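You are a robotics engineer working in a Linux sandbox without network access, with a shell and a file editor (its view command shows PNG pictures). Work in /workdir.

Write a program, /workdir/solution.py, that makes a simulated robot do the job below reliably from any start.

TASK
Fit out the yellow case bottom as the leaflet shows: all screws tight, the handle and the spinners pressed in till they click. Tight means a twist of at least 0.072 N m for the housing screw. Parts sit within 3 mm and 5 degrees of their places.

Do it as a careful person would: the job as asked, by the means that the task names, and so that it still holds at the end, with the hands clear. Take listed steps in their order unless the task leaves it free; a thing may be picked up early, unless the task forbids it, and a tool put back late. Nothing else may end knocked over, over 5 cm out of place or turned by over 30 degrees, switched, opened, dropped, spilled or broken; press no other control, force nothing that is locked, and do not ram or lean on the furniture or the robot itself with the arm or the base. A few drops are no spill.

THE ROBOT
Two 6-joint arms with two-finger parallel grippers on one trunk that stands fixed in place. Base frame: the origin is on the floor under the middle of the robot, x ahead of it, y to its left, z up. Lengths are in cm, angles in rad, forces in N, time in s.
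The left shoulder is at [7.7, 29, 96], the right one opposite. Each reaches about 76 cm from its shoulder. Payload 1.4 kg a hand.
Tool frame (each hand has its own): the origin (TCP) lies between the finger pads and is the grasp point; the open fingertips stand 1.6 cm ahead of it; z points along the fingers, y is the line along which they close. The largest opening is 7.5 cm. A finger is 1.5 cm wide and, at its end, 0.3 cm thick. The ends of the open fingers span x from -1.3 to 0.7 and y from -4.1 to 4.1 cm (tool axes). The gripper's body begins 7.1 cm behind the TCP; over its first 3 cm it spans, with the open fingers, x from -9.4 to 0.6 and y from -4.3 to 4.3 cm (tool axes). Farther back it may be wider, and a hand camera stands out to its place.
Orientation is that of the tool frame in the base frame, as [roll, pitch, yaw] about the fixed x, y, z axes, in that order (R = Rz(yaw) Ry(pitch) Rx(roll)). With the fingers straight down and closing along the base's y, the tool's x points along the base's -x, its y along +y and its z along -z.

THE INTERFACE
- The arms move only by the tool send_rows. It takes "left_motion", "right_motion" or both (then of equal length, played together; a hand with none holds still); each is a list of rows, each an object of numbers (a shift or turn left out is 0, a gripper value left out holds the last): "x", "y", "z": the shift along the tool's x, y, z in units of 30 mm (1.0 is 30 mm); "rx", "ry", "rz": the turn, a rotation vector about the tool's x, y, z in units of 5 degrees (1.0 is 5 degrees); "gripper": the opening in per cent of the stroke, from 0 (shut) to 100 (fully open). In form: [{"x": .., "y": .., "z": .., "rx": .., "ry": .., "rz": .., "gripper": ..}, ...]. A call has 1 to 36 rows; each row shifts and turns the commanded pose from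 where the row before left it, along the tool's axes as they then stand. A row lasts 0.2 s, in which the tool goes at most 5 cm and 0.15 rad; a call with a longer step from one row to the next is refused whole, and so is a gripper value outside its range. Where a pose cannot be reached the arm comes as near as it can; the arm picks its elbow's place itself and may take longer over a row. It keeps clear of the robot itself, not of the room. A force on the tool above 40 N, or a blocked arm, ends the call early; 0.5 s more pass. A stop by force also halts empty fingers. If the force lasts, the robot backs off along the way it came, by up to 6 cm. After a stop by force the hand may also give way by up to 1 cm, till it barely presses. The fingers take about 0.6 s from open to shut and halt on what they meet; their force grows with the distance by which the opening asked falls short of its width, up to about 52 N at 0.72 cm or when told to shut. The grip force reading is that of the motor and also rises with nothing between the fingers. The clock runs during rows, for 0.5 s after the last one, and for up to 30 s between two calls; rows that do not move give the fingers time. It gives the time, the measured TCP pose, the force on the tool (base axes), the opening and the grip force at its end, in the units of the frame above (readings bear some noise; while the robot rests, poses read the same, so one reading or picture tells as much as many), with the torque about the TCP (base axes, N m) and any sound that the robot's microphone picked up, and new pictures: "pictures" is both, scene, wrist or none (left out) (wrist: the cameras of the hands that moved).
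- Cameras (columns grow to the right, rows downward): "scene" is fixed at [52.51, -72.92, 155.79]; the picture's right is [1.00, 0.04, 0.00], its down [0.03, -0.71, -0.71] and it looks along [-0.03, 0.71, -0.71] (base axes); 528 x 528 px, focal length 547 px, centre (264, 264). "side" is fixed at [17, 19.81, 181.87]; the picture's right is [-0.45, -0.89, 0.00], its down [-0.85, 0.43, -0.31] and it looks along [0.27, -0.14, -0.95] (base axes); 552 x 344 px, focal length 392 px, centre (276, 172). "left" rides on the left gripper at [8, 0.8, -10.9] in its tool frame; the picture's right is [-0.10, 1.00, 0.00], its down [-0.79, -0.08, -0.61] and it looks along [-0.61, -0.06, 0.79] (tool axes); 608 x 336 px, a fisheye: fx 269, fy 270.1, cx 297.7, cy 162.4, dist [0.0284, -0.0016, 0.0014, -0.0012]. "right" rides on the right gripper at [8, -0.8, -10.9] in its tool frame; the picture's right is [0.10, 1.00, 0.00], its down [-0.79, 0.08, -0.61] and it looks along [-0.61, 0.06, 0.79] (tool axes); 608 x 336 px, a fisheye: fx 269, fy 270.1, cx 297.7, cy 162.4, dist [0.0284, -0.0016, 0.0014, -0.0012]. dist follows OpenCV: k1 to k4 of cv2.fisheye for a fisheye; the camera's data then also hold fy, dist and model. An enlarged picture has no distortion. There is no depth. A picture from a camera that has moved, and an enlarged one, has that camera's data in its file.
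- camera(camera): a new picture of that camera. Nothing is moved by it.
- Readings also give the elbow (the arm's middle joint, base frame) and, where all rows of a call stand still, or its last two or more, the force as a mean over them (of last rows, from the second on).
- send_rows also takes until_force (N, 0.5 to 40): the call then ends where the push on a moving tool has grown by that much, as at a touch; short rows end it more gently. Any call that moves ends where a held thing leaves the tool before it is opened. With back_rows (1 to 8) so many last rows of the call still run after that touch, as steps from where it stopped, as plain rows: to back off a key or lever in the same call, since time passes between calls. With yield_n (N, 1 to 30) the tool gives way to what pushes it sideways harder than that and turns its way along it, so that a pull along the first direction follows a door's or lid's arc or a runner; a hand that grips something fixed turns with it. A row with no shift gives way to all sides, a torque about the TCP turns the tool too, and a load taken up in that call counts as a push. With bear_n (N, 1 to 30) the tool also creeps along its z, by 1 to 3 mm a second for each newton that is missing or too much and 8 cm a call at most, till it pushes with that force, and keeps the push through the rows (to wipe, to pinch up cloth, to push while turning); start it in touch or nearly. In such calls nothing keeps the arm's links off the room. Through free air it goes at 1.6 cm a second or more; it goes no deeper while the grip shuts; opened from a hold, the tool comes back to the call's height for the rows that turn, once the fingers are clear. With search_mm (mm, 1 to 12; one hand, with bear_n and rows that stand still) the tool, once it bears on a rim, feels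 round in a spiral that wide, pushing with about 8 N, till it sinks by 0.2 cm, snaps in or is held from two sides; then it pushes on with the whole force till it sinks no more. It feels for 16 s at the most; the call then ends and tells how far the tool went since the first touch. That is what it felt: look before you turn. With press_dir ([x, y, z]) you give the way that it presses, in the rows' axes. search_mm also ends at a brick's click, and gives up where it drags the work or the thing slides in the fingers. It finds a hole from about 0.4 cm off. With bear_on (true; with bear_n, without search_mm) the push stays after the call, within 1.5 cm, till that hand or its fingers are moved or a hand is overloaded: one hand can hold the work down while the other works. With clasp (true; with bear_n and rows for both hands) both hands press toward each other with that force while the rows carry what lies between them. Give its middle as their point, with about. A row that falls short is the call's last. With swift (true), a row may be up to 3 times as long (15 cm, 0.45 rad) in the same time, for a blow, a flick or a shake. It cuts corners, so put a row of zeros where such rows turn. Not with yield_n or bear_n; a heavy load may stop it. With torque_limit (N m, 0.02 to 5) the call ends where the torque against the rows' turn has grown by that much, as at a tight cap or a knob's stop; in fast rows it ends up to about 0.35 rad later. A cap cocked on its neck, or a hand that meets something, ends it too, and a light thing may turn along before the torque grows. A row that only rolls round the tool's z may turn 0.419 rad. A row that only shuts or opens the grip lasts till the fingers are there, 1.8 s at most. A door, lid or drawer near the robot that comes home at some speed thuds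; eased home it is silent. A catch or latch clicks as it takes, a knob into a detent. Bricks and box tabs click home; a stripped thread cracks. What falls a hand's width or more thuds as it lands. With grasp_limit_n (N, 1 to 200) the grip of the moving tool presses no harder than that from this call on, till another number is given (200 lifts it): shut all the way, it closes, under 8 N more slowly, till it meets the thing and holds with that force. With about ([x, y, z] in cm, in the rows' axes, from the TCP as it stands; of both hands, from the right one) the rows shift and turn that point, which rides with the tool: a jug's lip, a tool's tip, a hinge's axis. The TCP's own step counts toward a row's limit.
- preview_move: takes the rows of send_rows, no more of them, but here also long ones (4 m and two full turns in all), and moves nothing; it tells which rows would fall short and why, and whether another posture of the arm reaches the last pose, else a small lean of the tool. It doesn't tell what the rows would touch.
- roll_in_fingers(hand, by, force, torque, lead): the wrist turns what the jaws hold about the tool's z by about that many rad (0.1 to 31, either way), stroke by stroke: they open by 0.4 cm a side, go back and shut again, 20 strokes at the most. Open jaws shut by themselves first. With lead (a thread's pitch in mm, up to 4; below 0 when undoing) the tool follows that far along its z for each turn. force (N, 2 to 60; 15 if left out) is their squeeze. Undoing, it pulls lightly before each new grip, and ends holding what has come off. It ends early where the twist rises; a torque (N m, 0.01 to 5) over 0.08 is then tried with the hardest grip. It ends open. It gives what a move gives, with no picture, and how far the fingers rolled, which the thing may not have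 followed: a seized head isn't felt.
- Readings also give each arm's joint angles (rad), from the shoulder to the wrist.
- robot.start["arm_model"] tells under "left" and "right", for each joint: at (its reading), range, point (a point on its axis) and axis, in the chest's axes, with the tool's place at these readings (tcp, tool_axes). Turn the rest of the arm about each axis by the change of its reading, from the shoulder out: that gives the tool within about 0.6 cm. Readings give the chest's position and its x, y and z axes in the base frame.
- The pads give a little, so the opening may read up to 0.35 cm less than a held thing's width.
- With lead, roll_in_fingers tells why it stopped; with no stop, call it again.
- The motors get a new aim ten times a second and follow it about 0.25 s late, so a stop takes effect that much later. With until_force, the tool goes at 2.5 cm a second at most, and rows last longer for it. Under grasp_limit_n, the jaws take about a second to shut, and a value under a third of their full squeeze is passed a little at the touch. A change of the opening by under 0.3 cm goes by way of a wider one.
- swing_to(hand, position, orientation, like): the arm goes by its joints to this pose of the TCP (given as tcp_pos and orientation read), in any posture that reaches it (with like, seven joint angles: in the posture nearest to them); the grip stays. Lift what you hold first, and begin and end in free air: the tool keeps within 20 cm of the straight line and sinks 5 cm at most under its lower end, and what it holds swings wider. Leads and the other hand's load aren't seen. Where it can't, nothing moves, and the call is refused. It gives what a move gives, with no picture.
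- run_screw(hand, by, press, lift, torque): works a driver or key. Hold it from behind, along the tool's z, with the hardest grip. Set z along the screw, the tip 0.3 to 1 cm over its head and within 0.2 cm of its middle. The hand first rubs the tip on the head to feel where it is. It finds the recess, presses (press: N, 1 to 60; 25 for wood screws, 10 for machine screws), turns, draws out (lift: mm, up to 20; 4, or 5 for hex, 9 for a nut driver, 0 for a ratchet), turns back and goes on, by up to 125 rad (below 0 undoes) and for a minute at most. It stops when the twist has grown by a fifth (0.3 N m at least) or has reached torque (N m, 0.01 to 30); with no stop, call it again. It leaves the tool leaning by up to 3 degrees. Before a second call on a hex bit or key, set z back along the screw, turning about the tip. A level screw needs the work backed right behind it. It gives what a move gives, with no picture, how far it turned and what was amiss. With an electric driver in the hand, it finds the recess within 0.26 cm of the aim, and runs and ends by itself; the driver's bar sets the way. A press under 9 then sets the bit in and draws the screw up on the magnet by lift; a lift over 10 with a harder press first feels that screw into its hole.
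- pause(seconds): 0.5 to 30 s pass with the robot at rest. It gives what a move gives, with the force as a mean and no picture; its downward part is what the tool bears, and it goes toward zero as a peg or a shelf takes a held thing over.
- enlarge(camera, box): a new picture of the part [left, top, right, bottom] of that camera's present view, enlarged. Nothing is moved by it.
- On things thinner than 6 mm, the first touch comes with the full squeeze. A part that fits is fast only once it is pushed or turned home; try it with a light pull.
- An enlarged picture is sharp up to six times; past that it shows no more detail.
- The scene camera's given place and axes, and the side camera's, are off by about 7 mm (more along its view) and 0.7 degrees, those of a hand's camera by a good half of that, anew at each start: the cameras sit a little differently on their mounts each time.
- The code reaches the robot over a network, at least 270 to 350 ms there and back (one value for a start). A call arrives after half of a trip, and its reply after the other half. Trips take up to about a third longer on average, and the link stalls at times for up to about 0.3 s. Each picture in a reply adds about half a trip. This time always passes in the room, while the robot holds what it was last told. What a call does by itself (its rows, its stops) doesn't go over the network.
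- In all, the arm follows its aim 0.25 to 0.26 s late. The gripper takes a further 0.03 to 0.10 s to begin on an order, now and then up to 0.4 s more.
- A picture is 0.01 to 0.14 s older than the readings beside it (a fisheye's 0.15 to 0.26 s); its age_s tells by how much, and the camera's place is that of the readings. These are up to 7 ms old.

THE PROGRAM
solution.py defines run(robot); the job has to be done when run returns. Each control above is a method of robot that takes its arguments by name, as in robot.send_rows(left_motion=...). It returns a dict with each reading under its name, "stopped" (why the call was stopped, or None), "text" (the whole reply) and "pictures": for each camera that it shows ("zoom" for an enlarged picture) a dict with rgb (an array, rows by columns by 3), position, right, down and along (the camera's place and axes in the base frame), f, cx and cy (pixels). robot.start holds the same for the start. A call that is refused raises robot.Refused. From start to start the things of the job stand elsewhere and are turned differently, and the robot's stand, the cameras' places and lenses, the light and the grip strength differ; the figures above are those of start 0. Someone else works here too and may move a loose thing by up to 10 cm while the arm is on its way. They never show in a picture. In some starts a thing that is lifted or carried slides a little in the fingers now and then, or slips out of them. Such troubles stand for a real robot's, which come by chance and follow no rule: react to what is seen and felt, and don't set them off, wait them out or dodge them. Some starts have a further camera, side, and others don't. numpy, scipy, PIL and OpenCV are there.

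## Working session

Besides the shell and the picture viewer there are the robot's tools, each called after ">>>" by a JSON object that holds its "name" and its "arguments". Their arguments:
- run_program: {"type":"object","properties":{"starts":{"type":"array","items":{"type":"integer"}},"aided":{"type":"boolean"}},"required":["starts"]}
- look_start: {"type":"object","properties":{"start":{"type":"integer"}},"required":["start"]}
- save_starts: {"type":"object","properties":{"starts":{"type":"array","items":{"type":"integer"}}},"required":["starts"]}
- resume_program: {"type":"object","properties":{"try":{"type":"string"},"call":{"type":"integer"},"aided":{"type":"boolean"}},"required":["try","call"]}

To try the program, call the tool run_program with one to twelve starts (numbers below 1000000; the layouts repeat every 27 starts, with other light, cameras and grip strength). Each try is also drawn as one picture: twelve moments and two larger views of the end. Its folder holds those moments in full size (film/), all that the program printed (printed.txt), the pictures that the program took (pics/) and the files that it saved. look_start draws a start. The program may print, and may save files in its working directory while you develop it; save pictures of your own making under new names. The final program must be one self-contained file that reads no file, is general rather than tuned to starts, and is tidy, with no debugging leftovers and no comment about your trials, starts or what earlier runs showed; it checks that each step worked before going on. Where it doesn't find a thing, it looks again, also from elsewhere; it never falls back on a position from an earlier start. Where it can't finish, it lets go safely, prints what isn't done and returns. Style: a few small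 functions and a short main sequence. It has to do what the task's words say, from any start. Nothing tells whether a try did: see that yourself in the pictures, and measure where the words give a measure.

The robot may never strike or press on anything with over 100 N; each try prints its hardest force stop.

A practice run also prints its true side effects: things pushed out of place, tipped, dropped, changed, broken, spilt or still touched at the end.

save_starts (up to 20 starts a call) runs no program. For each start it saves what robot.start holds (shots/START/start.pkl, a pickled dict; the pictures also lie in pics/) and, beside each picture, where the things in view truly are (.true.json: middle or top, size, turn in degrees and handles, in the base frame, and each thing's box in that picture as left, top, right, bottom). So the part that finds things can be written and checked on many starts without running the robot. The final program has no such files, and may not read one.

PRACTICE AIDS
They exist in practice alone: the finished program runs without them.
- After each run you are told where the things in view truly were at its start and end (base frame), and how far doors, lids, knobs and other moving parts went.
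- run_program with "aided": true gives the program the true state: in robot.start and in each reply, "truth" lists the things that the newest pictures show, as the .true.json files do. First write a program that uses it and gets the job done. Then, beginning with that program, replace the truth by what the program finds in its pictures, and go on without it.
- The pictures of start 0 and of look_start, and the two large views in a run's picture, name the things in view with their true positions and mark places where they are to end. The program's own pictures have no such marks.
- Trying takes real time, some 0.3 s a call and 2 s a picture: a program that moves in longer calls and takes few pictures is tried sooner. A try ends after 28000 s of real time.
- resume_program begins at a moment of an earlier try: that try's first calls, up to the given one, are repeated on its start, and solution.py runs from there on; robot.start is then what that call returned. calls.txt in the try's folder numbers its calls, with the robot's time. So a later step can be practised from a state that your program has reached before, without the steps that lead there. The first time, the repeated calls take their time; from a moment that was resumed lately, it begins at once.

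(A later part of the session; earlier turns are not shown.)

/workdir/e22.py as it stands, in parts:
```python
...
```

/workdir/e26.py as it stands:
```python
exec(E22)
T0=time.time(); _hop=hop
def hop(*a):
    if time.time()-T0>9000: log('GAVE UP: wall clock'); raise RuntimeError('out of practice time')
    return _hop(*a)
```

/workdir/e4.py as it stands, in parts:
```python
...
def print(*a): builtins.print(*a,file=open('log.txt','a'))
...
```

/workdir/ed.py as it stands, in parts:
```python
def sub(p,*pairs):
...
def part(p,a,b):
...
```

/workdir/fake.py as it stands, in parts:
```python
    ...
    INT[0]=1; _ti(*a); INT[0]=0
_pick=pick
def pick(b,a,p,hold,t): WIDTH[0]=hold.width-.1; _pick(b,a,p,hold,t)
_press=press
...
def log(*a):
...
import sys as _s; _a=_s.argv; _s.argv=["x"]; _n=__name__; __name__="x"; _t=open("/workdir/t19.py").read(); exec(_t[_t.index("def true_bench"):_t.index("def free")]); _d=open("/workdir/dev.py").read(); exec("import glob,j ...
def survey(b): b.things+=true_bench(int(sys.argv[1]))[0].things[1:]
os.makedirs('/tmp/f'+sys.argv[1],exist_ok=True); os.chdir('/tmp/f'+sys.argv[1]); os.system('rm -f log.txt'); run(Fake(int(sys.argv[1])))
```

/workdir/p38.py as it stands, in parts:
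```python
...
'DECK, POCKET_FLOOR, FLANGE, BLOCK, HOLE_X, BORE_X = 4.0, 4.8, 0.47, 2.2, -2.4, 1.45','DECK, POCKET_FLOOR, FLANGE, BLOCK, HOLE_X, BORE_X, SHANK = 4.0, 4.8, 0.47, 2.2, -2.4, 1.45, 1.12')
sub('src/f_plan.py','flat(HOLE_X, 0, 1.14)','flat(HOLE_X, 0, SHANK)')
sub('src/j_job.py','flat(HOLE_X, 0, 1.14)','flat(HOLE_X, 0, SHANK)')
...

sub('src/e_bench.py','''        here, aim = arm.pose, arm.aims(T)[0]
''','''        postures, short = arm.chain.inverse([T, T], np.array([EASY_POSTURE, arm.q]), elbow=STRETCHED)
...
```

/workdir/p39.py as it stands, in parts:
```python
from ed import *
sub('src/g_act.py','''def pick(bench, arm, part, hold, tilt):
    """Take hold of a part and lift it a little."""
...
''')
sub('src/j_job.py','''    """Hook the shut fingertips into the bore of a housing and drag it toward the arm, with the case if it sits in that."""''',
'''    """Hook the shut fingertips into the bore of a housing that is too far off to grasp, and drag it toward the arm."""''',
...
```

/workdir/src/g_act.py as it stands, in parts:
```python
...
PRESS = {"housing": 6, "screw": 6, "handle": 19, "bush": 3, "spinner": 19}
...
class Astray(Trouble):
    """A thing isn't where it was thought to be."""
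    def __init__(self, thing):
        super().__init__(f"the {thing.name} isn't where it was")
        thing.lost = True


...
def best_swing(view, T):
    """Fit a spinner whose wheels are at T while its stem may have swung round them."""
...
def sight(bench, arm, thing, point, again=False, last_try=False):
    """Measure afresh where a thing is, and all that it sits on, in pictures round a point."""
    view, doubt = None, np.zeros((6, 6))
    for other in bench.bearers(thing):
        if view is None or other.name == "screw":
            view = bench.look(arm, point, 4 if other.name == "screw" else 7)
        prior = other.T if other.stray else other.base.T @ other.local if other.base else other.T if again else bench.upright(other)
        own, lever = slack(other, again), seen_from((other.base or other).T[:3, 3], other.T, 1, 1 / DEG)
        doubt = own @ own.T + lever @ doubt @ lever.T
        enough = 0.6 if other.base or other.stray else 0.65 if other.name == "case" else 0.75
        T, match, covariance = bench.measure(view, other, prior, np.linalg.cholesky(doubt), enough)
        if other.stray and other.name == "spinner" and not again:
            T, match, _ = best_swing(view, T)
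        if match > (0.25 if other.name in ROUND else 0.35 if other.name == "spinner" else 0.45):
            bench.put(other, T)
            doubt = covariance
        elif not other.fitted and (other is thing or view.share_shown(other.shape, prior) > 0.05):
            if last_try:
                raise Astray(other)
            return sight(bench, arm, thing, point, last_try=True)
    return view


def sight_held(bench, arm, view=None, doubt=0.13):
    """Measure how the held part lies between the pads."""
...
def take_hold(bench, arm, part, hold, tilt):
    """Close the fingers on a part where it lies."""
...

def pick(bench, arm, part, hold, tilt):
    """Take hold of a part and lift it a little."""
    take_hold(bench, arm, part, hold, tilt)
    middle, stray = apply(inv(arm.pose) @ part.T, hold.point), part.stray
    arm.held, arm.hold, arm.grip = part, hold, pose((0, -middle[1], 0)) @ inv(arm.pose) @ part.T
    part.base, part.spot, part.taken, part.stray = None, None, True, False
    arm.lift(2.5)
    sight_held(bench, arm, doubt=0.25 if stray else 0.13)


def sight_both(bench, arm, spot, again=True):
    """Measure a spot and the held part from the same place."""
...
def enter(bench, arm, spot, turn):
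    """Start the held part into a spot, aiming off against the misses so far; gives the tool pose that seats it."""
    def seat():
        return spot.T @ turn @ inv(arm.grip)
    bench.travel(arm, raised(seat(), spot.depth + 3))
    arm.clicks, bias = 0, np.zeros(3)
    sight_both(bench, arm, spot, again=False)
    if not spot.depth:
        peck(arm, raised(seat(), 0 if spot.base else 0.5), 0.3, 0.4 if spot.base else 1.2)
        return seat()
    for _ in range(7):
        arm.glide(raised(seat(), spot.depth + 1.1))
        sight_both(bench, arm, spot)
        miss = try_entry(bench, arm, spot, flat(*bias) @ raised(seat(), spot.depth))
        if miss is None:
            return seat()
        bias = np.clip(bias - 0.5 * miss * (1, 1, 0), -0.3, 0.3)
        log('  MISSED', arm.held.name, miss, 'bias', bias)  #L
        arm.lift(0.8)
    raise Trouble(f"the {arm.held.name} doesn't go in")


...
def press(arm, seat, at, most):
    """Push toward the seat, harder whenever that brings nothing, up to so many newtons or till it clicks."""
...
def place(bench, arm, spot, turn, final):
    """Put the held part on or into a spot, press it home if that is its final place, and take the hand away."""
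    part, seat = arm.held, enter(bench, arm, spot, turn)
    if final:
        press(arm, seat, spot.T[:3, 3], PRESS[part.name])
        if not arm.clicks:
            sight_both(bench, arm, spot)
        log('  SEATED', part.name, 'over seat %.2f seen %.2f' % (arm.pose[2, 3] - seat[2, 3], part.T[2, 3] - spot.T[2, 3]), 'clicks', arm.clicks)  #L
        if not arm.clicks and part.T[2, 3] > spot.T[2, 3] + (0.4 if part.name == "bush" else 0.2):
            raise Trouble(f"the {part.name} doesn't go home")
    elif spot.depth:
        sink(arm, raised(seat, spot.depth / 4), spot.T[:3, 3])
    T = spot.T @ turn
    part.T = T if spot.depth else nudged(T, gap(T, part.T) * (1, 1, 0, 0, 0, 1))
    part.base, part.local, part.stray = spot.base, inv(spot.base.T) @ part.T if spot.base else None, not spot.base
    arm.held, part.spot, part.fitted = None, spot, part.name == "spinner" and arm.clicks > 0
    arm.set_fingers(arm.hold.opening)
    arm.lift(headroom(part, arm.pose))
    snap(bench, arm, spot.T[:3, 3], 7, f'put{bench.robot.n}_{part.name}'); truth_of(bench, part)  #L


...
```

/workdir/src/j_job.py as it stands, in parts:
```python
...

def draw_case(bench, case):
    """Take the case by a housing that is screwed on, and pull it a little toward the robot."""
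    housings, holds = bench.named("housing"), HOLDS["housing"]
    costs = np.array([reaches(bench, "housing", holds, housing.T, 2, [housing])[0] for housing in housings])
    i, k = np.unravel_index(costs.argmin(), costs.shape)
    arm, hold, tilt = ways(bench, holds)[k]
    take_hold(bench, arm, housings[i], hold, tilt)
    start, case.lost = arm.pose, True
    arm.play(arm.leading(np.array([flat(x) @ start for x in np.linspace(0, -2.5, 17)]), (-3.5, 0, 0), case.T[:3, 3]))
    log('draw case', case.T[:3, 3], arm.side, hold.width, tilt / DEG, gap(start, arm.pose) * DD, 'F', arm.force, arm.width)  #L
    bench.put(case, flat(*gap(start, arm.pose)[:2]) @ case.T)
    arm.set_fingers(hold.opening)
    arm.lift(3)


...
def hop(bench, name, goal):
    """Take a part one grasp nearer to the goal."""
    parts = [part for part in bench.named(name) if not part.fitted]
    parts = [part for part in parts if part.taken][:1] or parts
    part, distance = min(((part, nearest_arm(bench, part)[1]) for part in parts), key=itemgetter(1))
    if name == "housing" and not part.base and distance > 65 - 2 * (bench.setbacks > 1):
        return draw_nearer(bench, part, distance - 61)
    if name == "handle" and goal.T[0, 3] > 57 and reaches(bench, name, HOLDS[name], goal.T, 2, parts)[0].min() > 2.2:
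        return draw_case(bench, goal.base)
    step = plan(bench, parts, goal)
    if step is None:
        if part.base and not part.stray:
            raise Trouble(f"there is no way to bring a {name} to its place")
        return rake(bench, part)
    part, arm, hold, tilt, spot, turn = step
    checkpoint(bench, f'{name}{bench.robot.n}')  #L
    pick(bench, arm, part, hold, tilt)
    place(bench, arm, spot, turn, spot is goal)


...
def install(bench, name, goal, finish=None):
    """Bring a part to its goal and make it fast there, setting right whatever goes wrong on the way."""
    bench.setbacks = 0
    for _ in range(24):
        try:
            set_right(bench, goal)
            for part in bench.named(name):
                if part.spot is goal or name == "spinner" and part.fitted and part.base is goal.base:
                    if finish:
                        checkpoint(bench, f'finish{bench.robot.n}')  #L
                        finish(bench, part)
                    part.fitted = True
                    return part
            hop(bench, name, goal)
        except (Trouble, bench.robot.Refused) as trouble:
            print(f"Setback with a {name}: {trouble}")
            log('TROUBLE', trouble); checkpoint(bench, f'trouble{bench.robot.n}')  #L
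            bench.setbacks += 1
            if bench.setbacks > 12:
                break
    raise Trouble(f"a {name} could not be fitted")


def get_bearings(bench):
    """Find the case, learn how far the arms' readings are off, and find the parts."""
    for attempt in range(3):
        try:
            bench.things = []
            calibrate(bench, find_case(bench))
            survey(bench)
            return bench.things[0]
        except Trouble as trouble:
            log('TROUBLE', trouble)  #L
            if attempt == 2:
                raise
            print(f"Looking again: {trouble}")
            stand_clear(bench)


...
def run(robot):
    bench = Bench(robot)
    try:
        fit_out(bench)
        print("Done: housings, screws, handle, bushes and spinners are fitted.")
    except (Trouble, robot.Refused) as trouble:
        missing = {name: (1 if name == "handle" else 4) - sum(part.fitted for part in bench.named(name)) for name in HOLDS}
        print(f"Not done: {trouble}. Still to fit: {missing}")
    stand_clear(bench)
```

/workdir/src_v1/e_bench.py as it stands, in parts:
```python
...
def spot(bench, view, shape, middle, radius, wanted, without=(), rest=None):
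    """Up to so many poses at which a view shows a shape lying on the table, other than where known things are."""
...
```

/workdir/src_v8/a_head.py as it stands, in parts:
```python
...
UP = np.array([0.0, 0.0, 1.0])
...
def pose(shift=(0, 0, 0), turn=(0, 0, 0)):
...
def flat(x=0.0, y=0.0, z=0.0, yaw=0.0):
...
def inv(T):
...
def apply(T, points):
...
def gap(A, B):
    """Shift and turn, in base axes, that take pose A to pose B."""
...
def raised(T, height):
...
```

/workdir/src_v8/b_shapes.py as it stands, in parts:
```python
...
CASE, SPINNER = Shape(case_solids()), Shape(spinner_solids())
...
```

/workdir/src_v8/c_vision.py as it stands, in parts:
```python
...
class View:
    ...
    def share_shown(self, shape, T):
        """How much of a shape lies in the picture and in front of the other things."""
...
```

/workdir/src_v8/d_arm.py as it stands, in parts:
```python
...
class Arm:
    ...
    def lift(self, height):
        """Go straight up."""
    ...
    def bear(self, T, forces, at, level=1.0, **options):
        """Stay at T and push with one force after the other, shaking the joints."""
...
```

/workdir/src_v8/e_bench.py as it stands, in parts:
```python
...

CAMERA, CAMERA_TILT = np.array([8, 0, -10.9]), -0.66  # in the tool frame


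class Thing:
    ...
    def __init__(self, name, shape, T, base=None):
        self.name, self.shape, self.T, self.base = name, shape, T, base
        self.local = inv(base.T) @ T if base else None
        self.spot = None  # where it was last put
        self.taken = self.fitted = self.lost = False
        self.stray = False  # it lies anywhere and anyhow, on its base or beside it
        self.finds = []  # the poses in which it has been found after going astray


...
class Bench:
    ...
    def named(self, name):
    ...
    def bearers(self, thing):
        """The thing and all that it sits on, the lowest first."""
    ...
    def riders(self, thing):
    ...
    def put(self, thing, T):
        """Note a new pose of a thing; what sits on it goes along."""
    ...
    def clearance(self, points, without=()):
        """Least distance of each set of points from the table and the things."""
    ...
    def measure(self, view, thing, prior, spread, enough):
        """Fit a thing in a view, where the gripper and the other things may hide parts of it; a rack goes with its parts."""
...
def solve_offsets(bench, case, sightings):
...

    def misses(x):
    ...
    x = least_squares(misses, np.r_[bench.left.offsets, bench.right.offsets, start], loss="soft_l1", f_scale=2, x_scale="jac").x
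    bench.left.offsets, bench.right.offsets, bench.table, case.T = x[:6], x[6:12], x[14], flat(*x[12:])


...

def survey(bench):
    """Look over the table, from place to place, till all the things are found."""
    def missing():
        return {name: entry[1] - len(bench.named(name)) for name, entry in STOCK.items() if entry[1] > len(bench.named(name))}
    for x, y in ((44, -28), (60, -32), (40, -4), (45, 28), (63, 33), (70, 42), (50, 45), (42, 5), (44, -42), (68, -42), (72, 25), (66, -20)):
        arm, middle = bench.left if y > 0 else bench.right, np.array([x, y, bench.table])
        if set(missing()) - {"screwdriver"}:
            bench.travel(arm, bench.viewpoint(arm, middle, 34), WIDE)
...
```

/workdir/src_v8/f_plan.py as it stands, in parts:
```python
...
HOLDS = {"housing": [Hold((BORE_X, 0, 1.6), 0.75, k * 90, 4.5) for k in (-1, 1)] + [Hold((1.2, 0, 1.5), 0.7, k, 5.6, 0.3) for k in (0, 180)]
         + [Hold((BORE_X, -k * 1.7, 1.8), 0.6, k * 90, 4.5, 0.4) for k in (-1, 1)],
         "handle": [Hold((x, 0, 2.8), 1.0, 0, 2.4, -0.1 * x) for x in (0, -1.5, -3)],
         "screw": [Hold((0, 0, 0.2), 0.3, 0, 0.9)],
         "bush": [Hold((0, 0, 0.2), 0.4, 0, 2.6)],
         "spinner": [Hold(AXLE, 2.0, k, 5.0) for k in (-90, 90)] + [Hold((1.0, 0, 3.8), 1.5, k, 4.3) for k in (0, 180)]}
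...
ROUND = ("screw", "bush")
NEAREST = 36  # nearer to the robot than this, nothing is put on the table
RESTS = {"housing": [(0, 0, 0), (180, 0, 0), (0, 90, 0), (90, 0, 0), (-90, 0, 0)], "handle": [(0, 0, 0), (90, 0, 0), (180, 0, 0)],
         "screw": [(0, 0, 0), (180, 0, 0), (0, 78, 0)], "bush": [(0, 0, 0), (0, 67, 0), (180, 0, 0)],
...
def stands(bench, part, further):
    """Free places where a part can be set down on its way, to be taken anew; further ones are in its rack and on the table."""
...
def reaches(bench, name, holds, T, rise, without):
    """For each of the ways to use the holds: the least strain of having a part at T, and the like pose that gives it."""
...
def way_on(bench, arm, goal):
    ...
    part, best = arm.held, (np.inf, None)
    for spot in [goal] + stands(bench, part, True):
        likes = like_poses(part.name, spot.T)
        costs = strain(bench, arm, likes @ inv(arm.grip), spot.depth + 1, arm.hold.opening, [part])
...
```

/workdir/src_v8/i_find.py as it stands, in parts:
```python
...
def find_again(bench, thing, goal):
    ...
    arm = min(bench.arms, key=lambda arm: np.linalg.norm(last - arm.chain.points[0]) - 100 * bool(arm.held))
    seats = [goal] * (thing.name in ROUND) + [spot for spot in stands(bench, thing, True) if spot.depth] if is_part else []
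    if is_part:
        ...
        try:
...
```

```bash
cd /workdir; cat > p41.py <<'EOF'
from ed import *
sub('src/e_bench.py','''        self.spot = None  # where it was last put
''','''        self.spot = self.goal = None  # where it was last put, and where it has been fitted
        self.first, self.match = T, 0.0  # where it was first seen, and how well it matched when last looked at
''','''    for x, y in ((44, -28), (60, -32), (40, -4), (45, 28), (63, 33), (70, 42), (50, 45), (42, 5), (44, -42), (68, -42), (72, 25), (66, -20)):
        arm, middle = bench.left if y > 0 else bench.right, np.array([x, y, bench.table])
''','''    for x, y in ((-11, -30), (5, -34), (-15, -6), (-10, 26), (8, 31), (15, 40), (-5, 43), (-16, 34), (-13, 3), (-11, -44), (13, -44), (17, 23), (11, -22)):
        middle = np.maximum(case.T[:3, 3] + (x, y, 0), (NEAREST, -np.inf, 0))
        arm = bench.left if middle[1] > 0 else bench.right
''','''def survey(bench):
    """Look over the table, from place to place, till all the things are found."""''','''def survey(bench, case):
    """Look over the table round the case, from place to place, till all the things are found."""''',
'''CAMERA, CAMERA_TILT = np.array([8, 0, -10.9]), -0.66  # in the tool frame
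''','''CAMERA, CAMERA_TILT = np.array([8, 0, -10.9]), -0.66  # in the tool frame
NEAREST = 36  # nearer to the robot than this, nothing is put on the table
''','''    bench.left.offsets, bench.right.offsets, bench.table, case.T = x[:6], x[6:12], x[14], flat(*x[12:])
''','''    bench.left.offsets, bench.right.offsets, bench.table = x[:6], x[6:12], x[14]
    case.T = case.first = flat(*x[12:])
''')
sub('src/f_plan.py','''NEAREST = 36  # nearer to the robot than this, nothing is put on the table
''','','''    for spot in [goal] + stands(bench, part, True):
''','''    for spot in [goal] * (goal.base.fitted or goal.base.name == "case") + stands(bench, part, True):
''')
sub('src/g_act.py','''        thing.lost = True
''','''        thing.lost, thing.fitted = True, False
''','''    view, doubt = None, np.zeros((6, 6))
''','''    view, missed, doubt = None, None, np.zeros((6, 6))
''','''        T, match, covariance = bench.measure(view, other, prior, np.linalg.cholesky(doubt), enough)
        if other.stray and other.name == "spinner" and not again:
            T, match, _ = best_swing(view, T)
        if match > (0.25 if other.name in ROUND else 0.35 if other.name == "spinner" else 0.45):
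            bench.put(other, T)
            doubt = covariance
        elif not other.fitted and (other is thing or view.share_shown(other.shape, prior) > 0.05):
            if last_try:
                raise Astray(other)
            return sight(bench, arm, thing, point, last_try=True)
    return view
''','''        T, other.match, covariance = bench.measure(view, other, prior, np.linalg.cholesky(doubt), enough)
        if other.stray and other.name == "spinner" and not again:
            T, other.match, _ = best_swing(view, T)
        if other.match > (0.25 if other.name in ROUND else 0.35 if other.name == "spinner" else 0.55 if missed else 0.45):
            bench.put(other, T)
            doubt, missed = covariance, None
        elif missed:
            break
        elif not other.fitted and (other is thing or view.share_shown(other.shape, prior) > 0.05):
            missed = other
            if not any(rider.fitted for rider in bench.bearers(thing)[1:2]):  # else a fitted housing can vouch for the case
                break
    if missed and last_try:
        raise Astray(missed)
    return sight(bench, arm, thing, point, last_try=True) if missed else view


def sits(bench, arm, bush):
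    """Whether a fitted bush is still seen in its bore."""
    sight(bench, arm, bush, bush.T[:3, 3], again=True)
    return bush.match > 0.4 and np.linalg.norm(gap(bush.T, bush.base.T @ bush.local)[:3]) < 0.35
''','''def pick(bench, arm, part, hold, tilt):
    """Take hold of a part and lift it a little."""
    take_hold(bench, arm, part, hold, tilt)
    middle, stray = apply(inv(arm.pose) @ part.T, hold.point), part.stray
''','''def draw_out(bench, arm, bush):
    """Shake a parked spinner out of a bush bit by bit, going back whenever the bush comes along."""
    start, height = arm.pose, 0
    for _ in range(7):
        for step in (0.5, 1):
            arm.bear(raised(start, height + step), [0.7 * UP] * 7, bush.T[:3, 3])
        height = (height + 1) * sits(bench, arm, bush)
        log('  DRAWN', height, 'risen %.2f' % (arm.pose[2, 3] - start[2, 3]), 'match %.2f' % bush.match)  #L
        if height == 2:
            return
        if height == 0:
            arm.bear(start, [-UP] * 8, bush.T[:3, 3])


def pick(bench, arm, part, hold, tilt):
    """Take hold of a part and lift it a little."""
    take_hold(bench, arm, part, hold, tilt)
    middle, base, stray, top = apply(inv(arm.pose) @ part.T, hold.point), part.base, part.stray, arm.pose[2, 3] + 2.5
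''','''    arm.lift(2.5)
    sight_held(bench, arm, doubt''','''    if base and base.name == "bush":
        draw_out(bench, arm, base)
    arm.lift(top + 0.8 * (part.name == "spinner") - arm.pose[2, 3])
    sight_held(bench, arm, doubt''','''    sight_both(bench, arm, spot, again=False)
''','''    sight_both(bench, arm, spot, again=False)
    if spot.base and spot.base.name == "bush" and spot.base.match < 0.25 and not sits(bench, arm, spot.base):
        raise Astray(spot.base)
''','''        press(arm, seat, spot.T[:3, 3], PRESS[part.name])
''','''        press(arm, seat, spot.T[:3, 3], PRESS[part.name])
        if part.name == "bush" and arm.pose[2, 3] > seat[2, 3] + 0.3:
            press(arm, seat, spot.T[:3, 3], 11)
''')
sub('src/i_find.py','''    seats = [goal] * (thing.name in ROUND)''','''    seats = [thing.goal or goal] * (thing.name in ROUND)''')
sub('src/j_job.py','''            survey(bench)
''','''            survey(bench, bench.things[0])
''','''def draw_case(bench, case):
    """Take the case by a housing that is screwed on, and pull it a little toward the robot."""
''','''def room_to_draw(bench, case):
    """By how much the case should come nearer, so that its far side is in easy reach, and can without touching anything."""
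    most = 3.2 if bench.named("screwdriver") else 2
    lengths = np.arange(0, case.T[0, 3] - max(52.5, case.first[0, 3] - most), 0.2)
    rim = apply(case.T, CASE.points[CASE.points[:, 2] < 0.1] + 2 * UP)
    room = bench.clearance(rim - lengths[:, None, None] * (1, 0, 0), [case] + bench.riders(case))
    return 0.2 * np.argmin(np.r_[room > 1.6, False])


def draw_case(bench, case, length):
    """Take the case by one of its housings and pull it a little toward the robot."""
''','np.linspace(0, -2.5, 17)','np.linspace(0, 0.6 - length, 17)',
'''    if name == "handle" and goal.T[0, 3] > 57 and reaches(bench, name, HOLDS[name], goal.T, 2, parts)[0].min() > 2.2:
        return draw_case(bench, goal.base)
''','''    if name in ("screw", "handle") and not part.taken and bench.setbacks < 3 and room_to_draw(bench, case) > 1.3:
        return draw_case(bench, case, room_to_draw(bench, case))
''','''    parts = [part for part in bench.named(name) if not part.fitted]
''','''    case, parts = bench.named("case")[0], [part for part in bench.named(name) if not part.fitted]
''','''                    part.fitted = True
                    return part
''','''                    part.fitted, part.goal = True, goal
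                    return part
            for bush in bench.named("bush"):
                if name == "spinner" and not bush.fitted:
                    install(bench, "bush", bush.goal, push_home)
''','''(1 if name == "handle" else 4) - sum(part.fitted''','''(1 if name == "handle" else 4) - sum(bool(part.fitted)''')
EOF
python3 p41.py; sed -i 's/^def survey(b): /def survey(b,c): /; s/^_pick=pick/_pick=take_hold/; s/^def pick(b,a,p,hold,t)/def take_hold(b,a,p,hold,t)/' fake.py; sed -n '/def true_bench/,/def free/p' t19.py; python3 - <<'EOF'
import glob,json
for s in (25,52):
    th={}
    for f in glob.glob(f'/workdir/shots/{s}/pics/*.true.json'):
        for o in json.load(open(f))['things']: th[(o['name'],tuple(o['centre']))]=o
    print(s,sorted((k[0],k[1][:2],o['yaw']) for k,o in th.items() if 'rack' in k[0] or 'handle' in k[0] or 'driver' in k[0]))
EOF
./mk.sh e26.py; for s in 25 21; do (timeout 400 python3 fake.py $s > /tmp/f$s.out 2>&1 &) ; done; sleep 100; for s in 25 21; do grep -v swing /tmp/f$s.out | tail -5; grep -E "^(TROUBLE|CRASH|draw|plan|tighten)" /tmp/f$s/log.txt | sed 's/tool z.*cost/cost/' | cut -c1-150; done
```

```text
def true_bench(s):
    class R: start=pickle.load(open(f'/workdir/shots/{s}/start.pkl','rb'))
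    b=Bench(R); th=truth(s); get=lambda n:[o for o in th if o['name']==n]
    P=lambda o,y=None:flat(*o['centre'][:2],74,(o['yaw'] if y is None else y)*DEG)
    c=get('case bottom')[0]; case=b.add('case',CASE,P(c,c['yaw']%180-180))
    for o in get('wheel housing'): b.add('housing',HOUSING,P(o))
    b.add('handle',HANDLE,P(get('grab handle')[0]) if get('grab handle') else flat(40,28,74,-1.6))
    for o in get('cross screwdriver'): b.add('screwdriver',DRIVER,P(o))
    bs=np.array([o['centre'] for o in get('swivel bush')]); bs=bs[np.argsort(-bs[:,1])]; d=bs[-1]-bs[0]
    r=b.add('bush rack',BUSH_RACK,flat(*bs.mean(0)[:2],74,np.arctan2(d[1],d[0])))
    for T in BUSH_SLOTS: b.add('bush',BUSH,r.T@T,r)
    sc=get('screw rack') or get('housing screw'); r=b.add('screw rack',SCREW_RACK,flat(*(np.mean([o['centre'] for o in sc],axis=0)[:2] if sc else (38,-30)),74,-1.57))
    for T in SCREW_SLOTS: b.add('screw',SCREW,r.T@T,r)
    sp=get('twin spinner'); r=b.add('spinner rack',SPINNER_RACK,flat(*np.mean([o['centre'] for o in sp],axis=0)[:2],74,sp[0]['yaw']*DEG)@flat(-1.35))
    for T in SPINNER_SLOTS: b.add('spinner',SPINNER,r.T@T,r)
    return b,case
def free(b,name,spots,shape):
25 []
52 []
plan housing [45.3 62.1 74. ] -> [54.38 39.72 78.8 ] case goal left Hold tilt 24 cost 1.60
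plan housing [48.1 51.8 74. ] -> [41.98 39.82 78.8 ] case goal left Hold tilt 9 cost 2.42
plan housing [56.2 50.6 74. ] -> [54.19 16.12 78.8 ] case goal left Hold tilt 27 cost 2.91
draw nearer [70.1 53.6 74. ] 51.000000000000014 [-0.38 -0.15 -1.36 -0.72  1.83 -0.  ] q2 0.6858806364270253
plan housing [63.24 51.07 74.  ] -> [41.79 16.22 78.8 ] case goal left Hold tilt 39 cost 3.04
plan screw [32.65  9.72 75.55] -> [54.36 37.32 79.92] housing goal left Hold tilt 21 cost 1.50
tighten left tilt 27.00000000000001 [ 60. -60.]
plan screw [32.65  5.72 75.55] -> [41.96 37.42 79.92] housing goal left Hold tilt 15 cost 1.37
tighten left tilt 27.00000000000001 [ 65. -55.]
plan screw [32.65  1.73 75.55] -> [54.21 18.52 79.92] housing goal left Hold tilt 21 cost 1.51
tighten left tilt 27.00000000000001 [ 30. -90.]
plan screw [32.65 -2.27 75.55] -> [41.81 18.62 79.92] housing goal left Hold tilt 18 cost 1.40
tighten left tilt 27.00000000000001 [  20. -100.]
TROUBLE the handle isn't where it was
Done: housings, screws, handle, bushes and spinners are fitted.
plan housing [48.1 37.9 74. ] -> [61.11 15.93 78.8 ] case goal left Hold tilt 30 cost 1.76
plan housing [65.5 40.6 74. ] -> [48.73 15.34 78.8 ] case goal left Hold tilt 39 cost 2.30
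plan housing [53.7 27.4 74. ] -> [49.98  3.59 78.  ] case  left Hold tilt 21 cost 4.21
plan housing [49.68  3.79 78.  ] -> [62.23 -7.64 78.8 ] case goal right Hold tilt 36 cost 2.19
plan housing [63.6 26.2 74. ] -> [49.85 -8.23 78.8 ] case goal left Hold tilt 36 cost 4.99
plan screw [ 40.3  -20.95  75.55] -> [61.23 13.54 79.92] housing goal left Hold tilt 36 cost 2.30
tighten left tilt 27.00000000000001 [ 15. -55.]
plan screw [ 40.3  -32.95  75.55] -> [48.84 12.95 79.92] housing goal right Hold tilt 36 cost 2.12
tighten left tilt 6.000000000000086 [  15. -105.]
plan screw [ 40.3  -28.95  75.55] -> [62.12 -5.24 79.92] housing goal right Hold tilt 36 cost 2.27
tighten right tilt 42.00000000000001 [ 10. -20.]
plan screw [ 40.3  -24.95  75.55] -> [49.73 -5.83 79.92] housing goal right Hold tilt 21 cost 1.51
tighten right tilt 23.99999999999999 [ 95. -25.]
plan handle [40.7 32.3 74. ] -> [55.48  3.85 78.  ] case goal left Hold tilt 36 cost 2.56
plan bush [ 47.   -22.41  75.6 ] -> [61.04 17.38 81.3 ] housing goal left Hold tilt 45 cost 3.54
plan bush [ 46.4  -34.39  75.6 ] -> [48.66 16.79 81.3 ] housing goal right Hold tilt 42 cost 2.86
plan bush [ 46.8 -26.4  75.6] -> [62.3  -9.09 81.3 ] housing goal right Hold tilt 36 cost 2.39
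plan bush [ 46.6 -30.4  75.6] -> [49.91 -9.68 81.3 ] housing goal right Hold tilt 24 cost 1.62
plan spinner [ 53.2  -30.02  76.25] -> [49.91 -9.68 81.7 ] bush  right Hold tilt 21 cost 4.23
plan spinner [49.91 -9.68 81.7 ] -> [61.04 17.38 81.4 ] bush goal left Hold tilt 36 cost 2.26
plan spinner [ 54.76 -21.16  76.25] -> [49.91 -9.68 81.7 ] bush  right Hold tilt 21 cost 4.12
plan spinner [49.91 -9.68 81.7 ] -> [48.66 16.79 81.4 ] bush goal left Hold tilt 36 cost 2.21
plan spinner [ 62.06 -31.58  76.25] -> [62.3  -9.09 81.4 ] bush goal right Hold tilt 39 cost 2.57
plan spinner [ 63.62 -22.72  76.25] -> [49.91 -9.68 81.4 ] bush goal right Hold tilt 33 cost 2.00
```

```bash
cd /workdir; ps aux | grep -E "fake|python" | head; wc -l src/*.py; cat mk.sh; cat e24.py; cat e25.py; cat e26.py
```

```text
agent     3634  0.0  0.0   7696  3244 ?        S    15:41   0:00 timeout 400 python3 fake.py 25
agent     3676  0.0  0.0   4320  2688 ?        S    15:44   0:00 grep -E fake|python
    73 src/a_head.py
   135 src/b_shapes.py
   244 src/c_vision.py
   232 src/d_arm.py
   258 src/e_bench.py
   177 src/f_plan.py
   268 src/g_act.py
    99 src/h_screw.py
   171 src/i_find.py
   240 src/j_job.py
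  1897 total
#!/bin/bash
# ./mk.sh eN.py [checkpoint.pkl]
cd /workdir; cat src/*.py xdraw.py xh.py > solution.py
if grep -q 'exec(E22)' $1; then cat e22.py >> solution.py; fi
grep -v 'exec(E22)' $1 >> solution.py
if [ -n "$2" ]; then python3 -c "
import base64,zlib,pickle,sys
b=open('$2','rb').read(); print('resume at call',pickle.loads(b)['n'],file=sys.stderr); print('CK=%r'%base64.b64encode(zlib.compress(b)))" >> solution.py; fi
python3 -m py_compile solution.py
exec(E22)
class Enough(Exception): pass
def some_strokes(bench,screw):
    global turn_screw
    plain,n=turn_screw,[0]
    def counted(arm,*a):
        n[0]+=1
        if n[0]>7: arm.set_fingers(PINCH_OPENING); arm.lift(2.5); raise Enough
        return plain(arm,*a)
    turn_screw=counted
    try: tighten(bench,screw)
    except Enough: pass
    finally: turn_screw=plain
def fit_out(bench):
    case=get_bearings(bench); c=[o for o in bench.robot.camera(camera='scene')['truth'] if o['name']=='case bottom'][0]['centre']
    lay=min({1:(57.4,1.7),14:(54.7,2.1),3:(55.2,2.4),12:(55.2,2.3),11:(55.0,2.2),9:(54.6,-9.5),0:(54.6,3.3),5:(56.1,1.2),6:(54.7,2.8),8:(56.9,1.0),15:(54.6,-.3),16:(54.4,2.6)}.items(),key=lambda kv:np.hypot(kv[1][0]-c[0],kv[1][1]-c[1]))[0]
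    log('PLAN layout',lay)
    H=lambda k:install(bench,'housing',Spot(case,POCKETS[k],0.4))
    S=lambda h,f=None:install(bench,'screw',Spot(h,flat(HOLE_X,0,SHANK),FLANGE),f)
    handle=lambda:install(bench,'handle',Spot(case,flat(z=DECK),0.9))
    if lay in(1,14):
        hs=[H(k) for k in(2,3,0,1)]; draw_nearer(bench,hs[1],3.2); handle()
    elif lay in(3,12,11,9):
        h=H(0); S(h); b=install(bench,'bush',Spot(h,flat(BORE_X,0,BLOCK+0.3),0.9),push_home); install(bench,'spinner',Spot(b,flat(z=0.4),1.8))
    else:
        h=H(1); S(h,some_strokes)
        if lay in(0,8,16): draw_nearer(bench,h,3.2); handle()
        else: S(H(0))
exec(E22)
def fit_out(bench):
    case=get_bearings(bench)
    hs=[install(bench,'housing',Spot(case,POCKETS[k],0.4)) for k in (1 if int(case.T[0,3]*100)%2 else 3,)]
    keep=bench.named; bench.named=lambda n:hs if n=='housing' else keep(n)
    tell_truth(bench,['case']); draw_case(bench,case); bench.named=keep; tell_truth(bench,['case'])
    set_right(bench,None)
exec(E22)
T0=time.time(); _hop=hop
def hop(*a):
    if time.time()-T0>9000: log('GAVE UP: wall clock'); raise RuntimeError('out of practice time')
    return _hop(*a)
```

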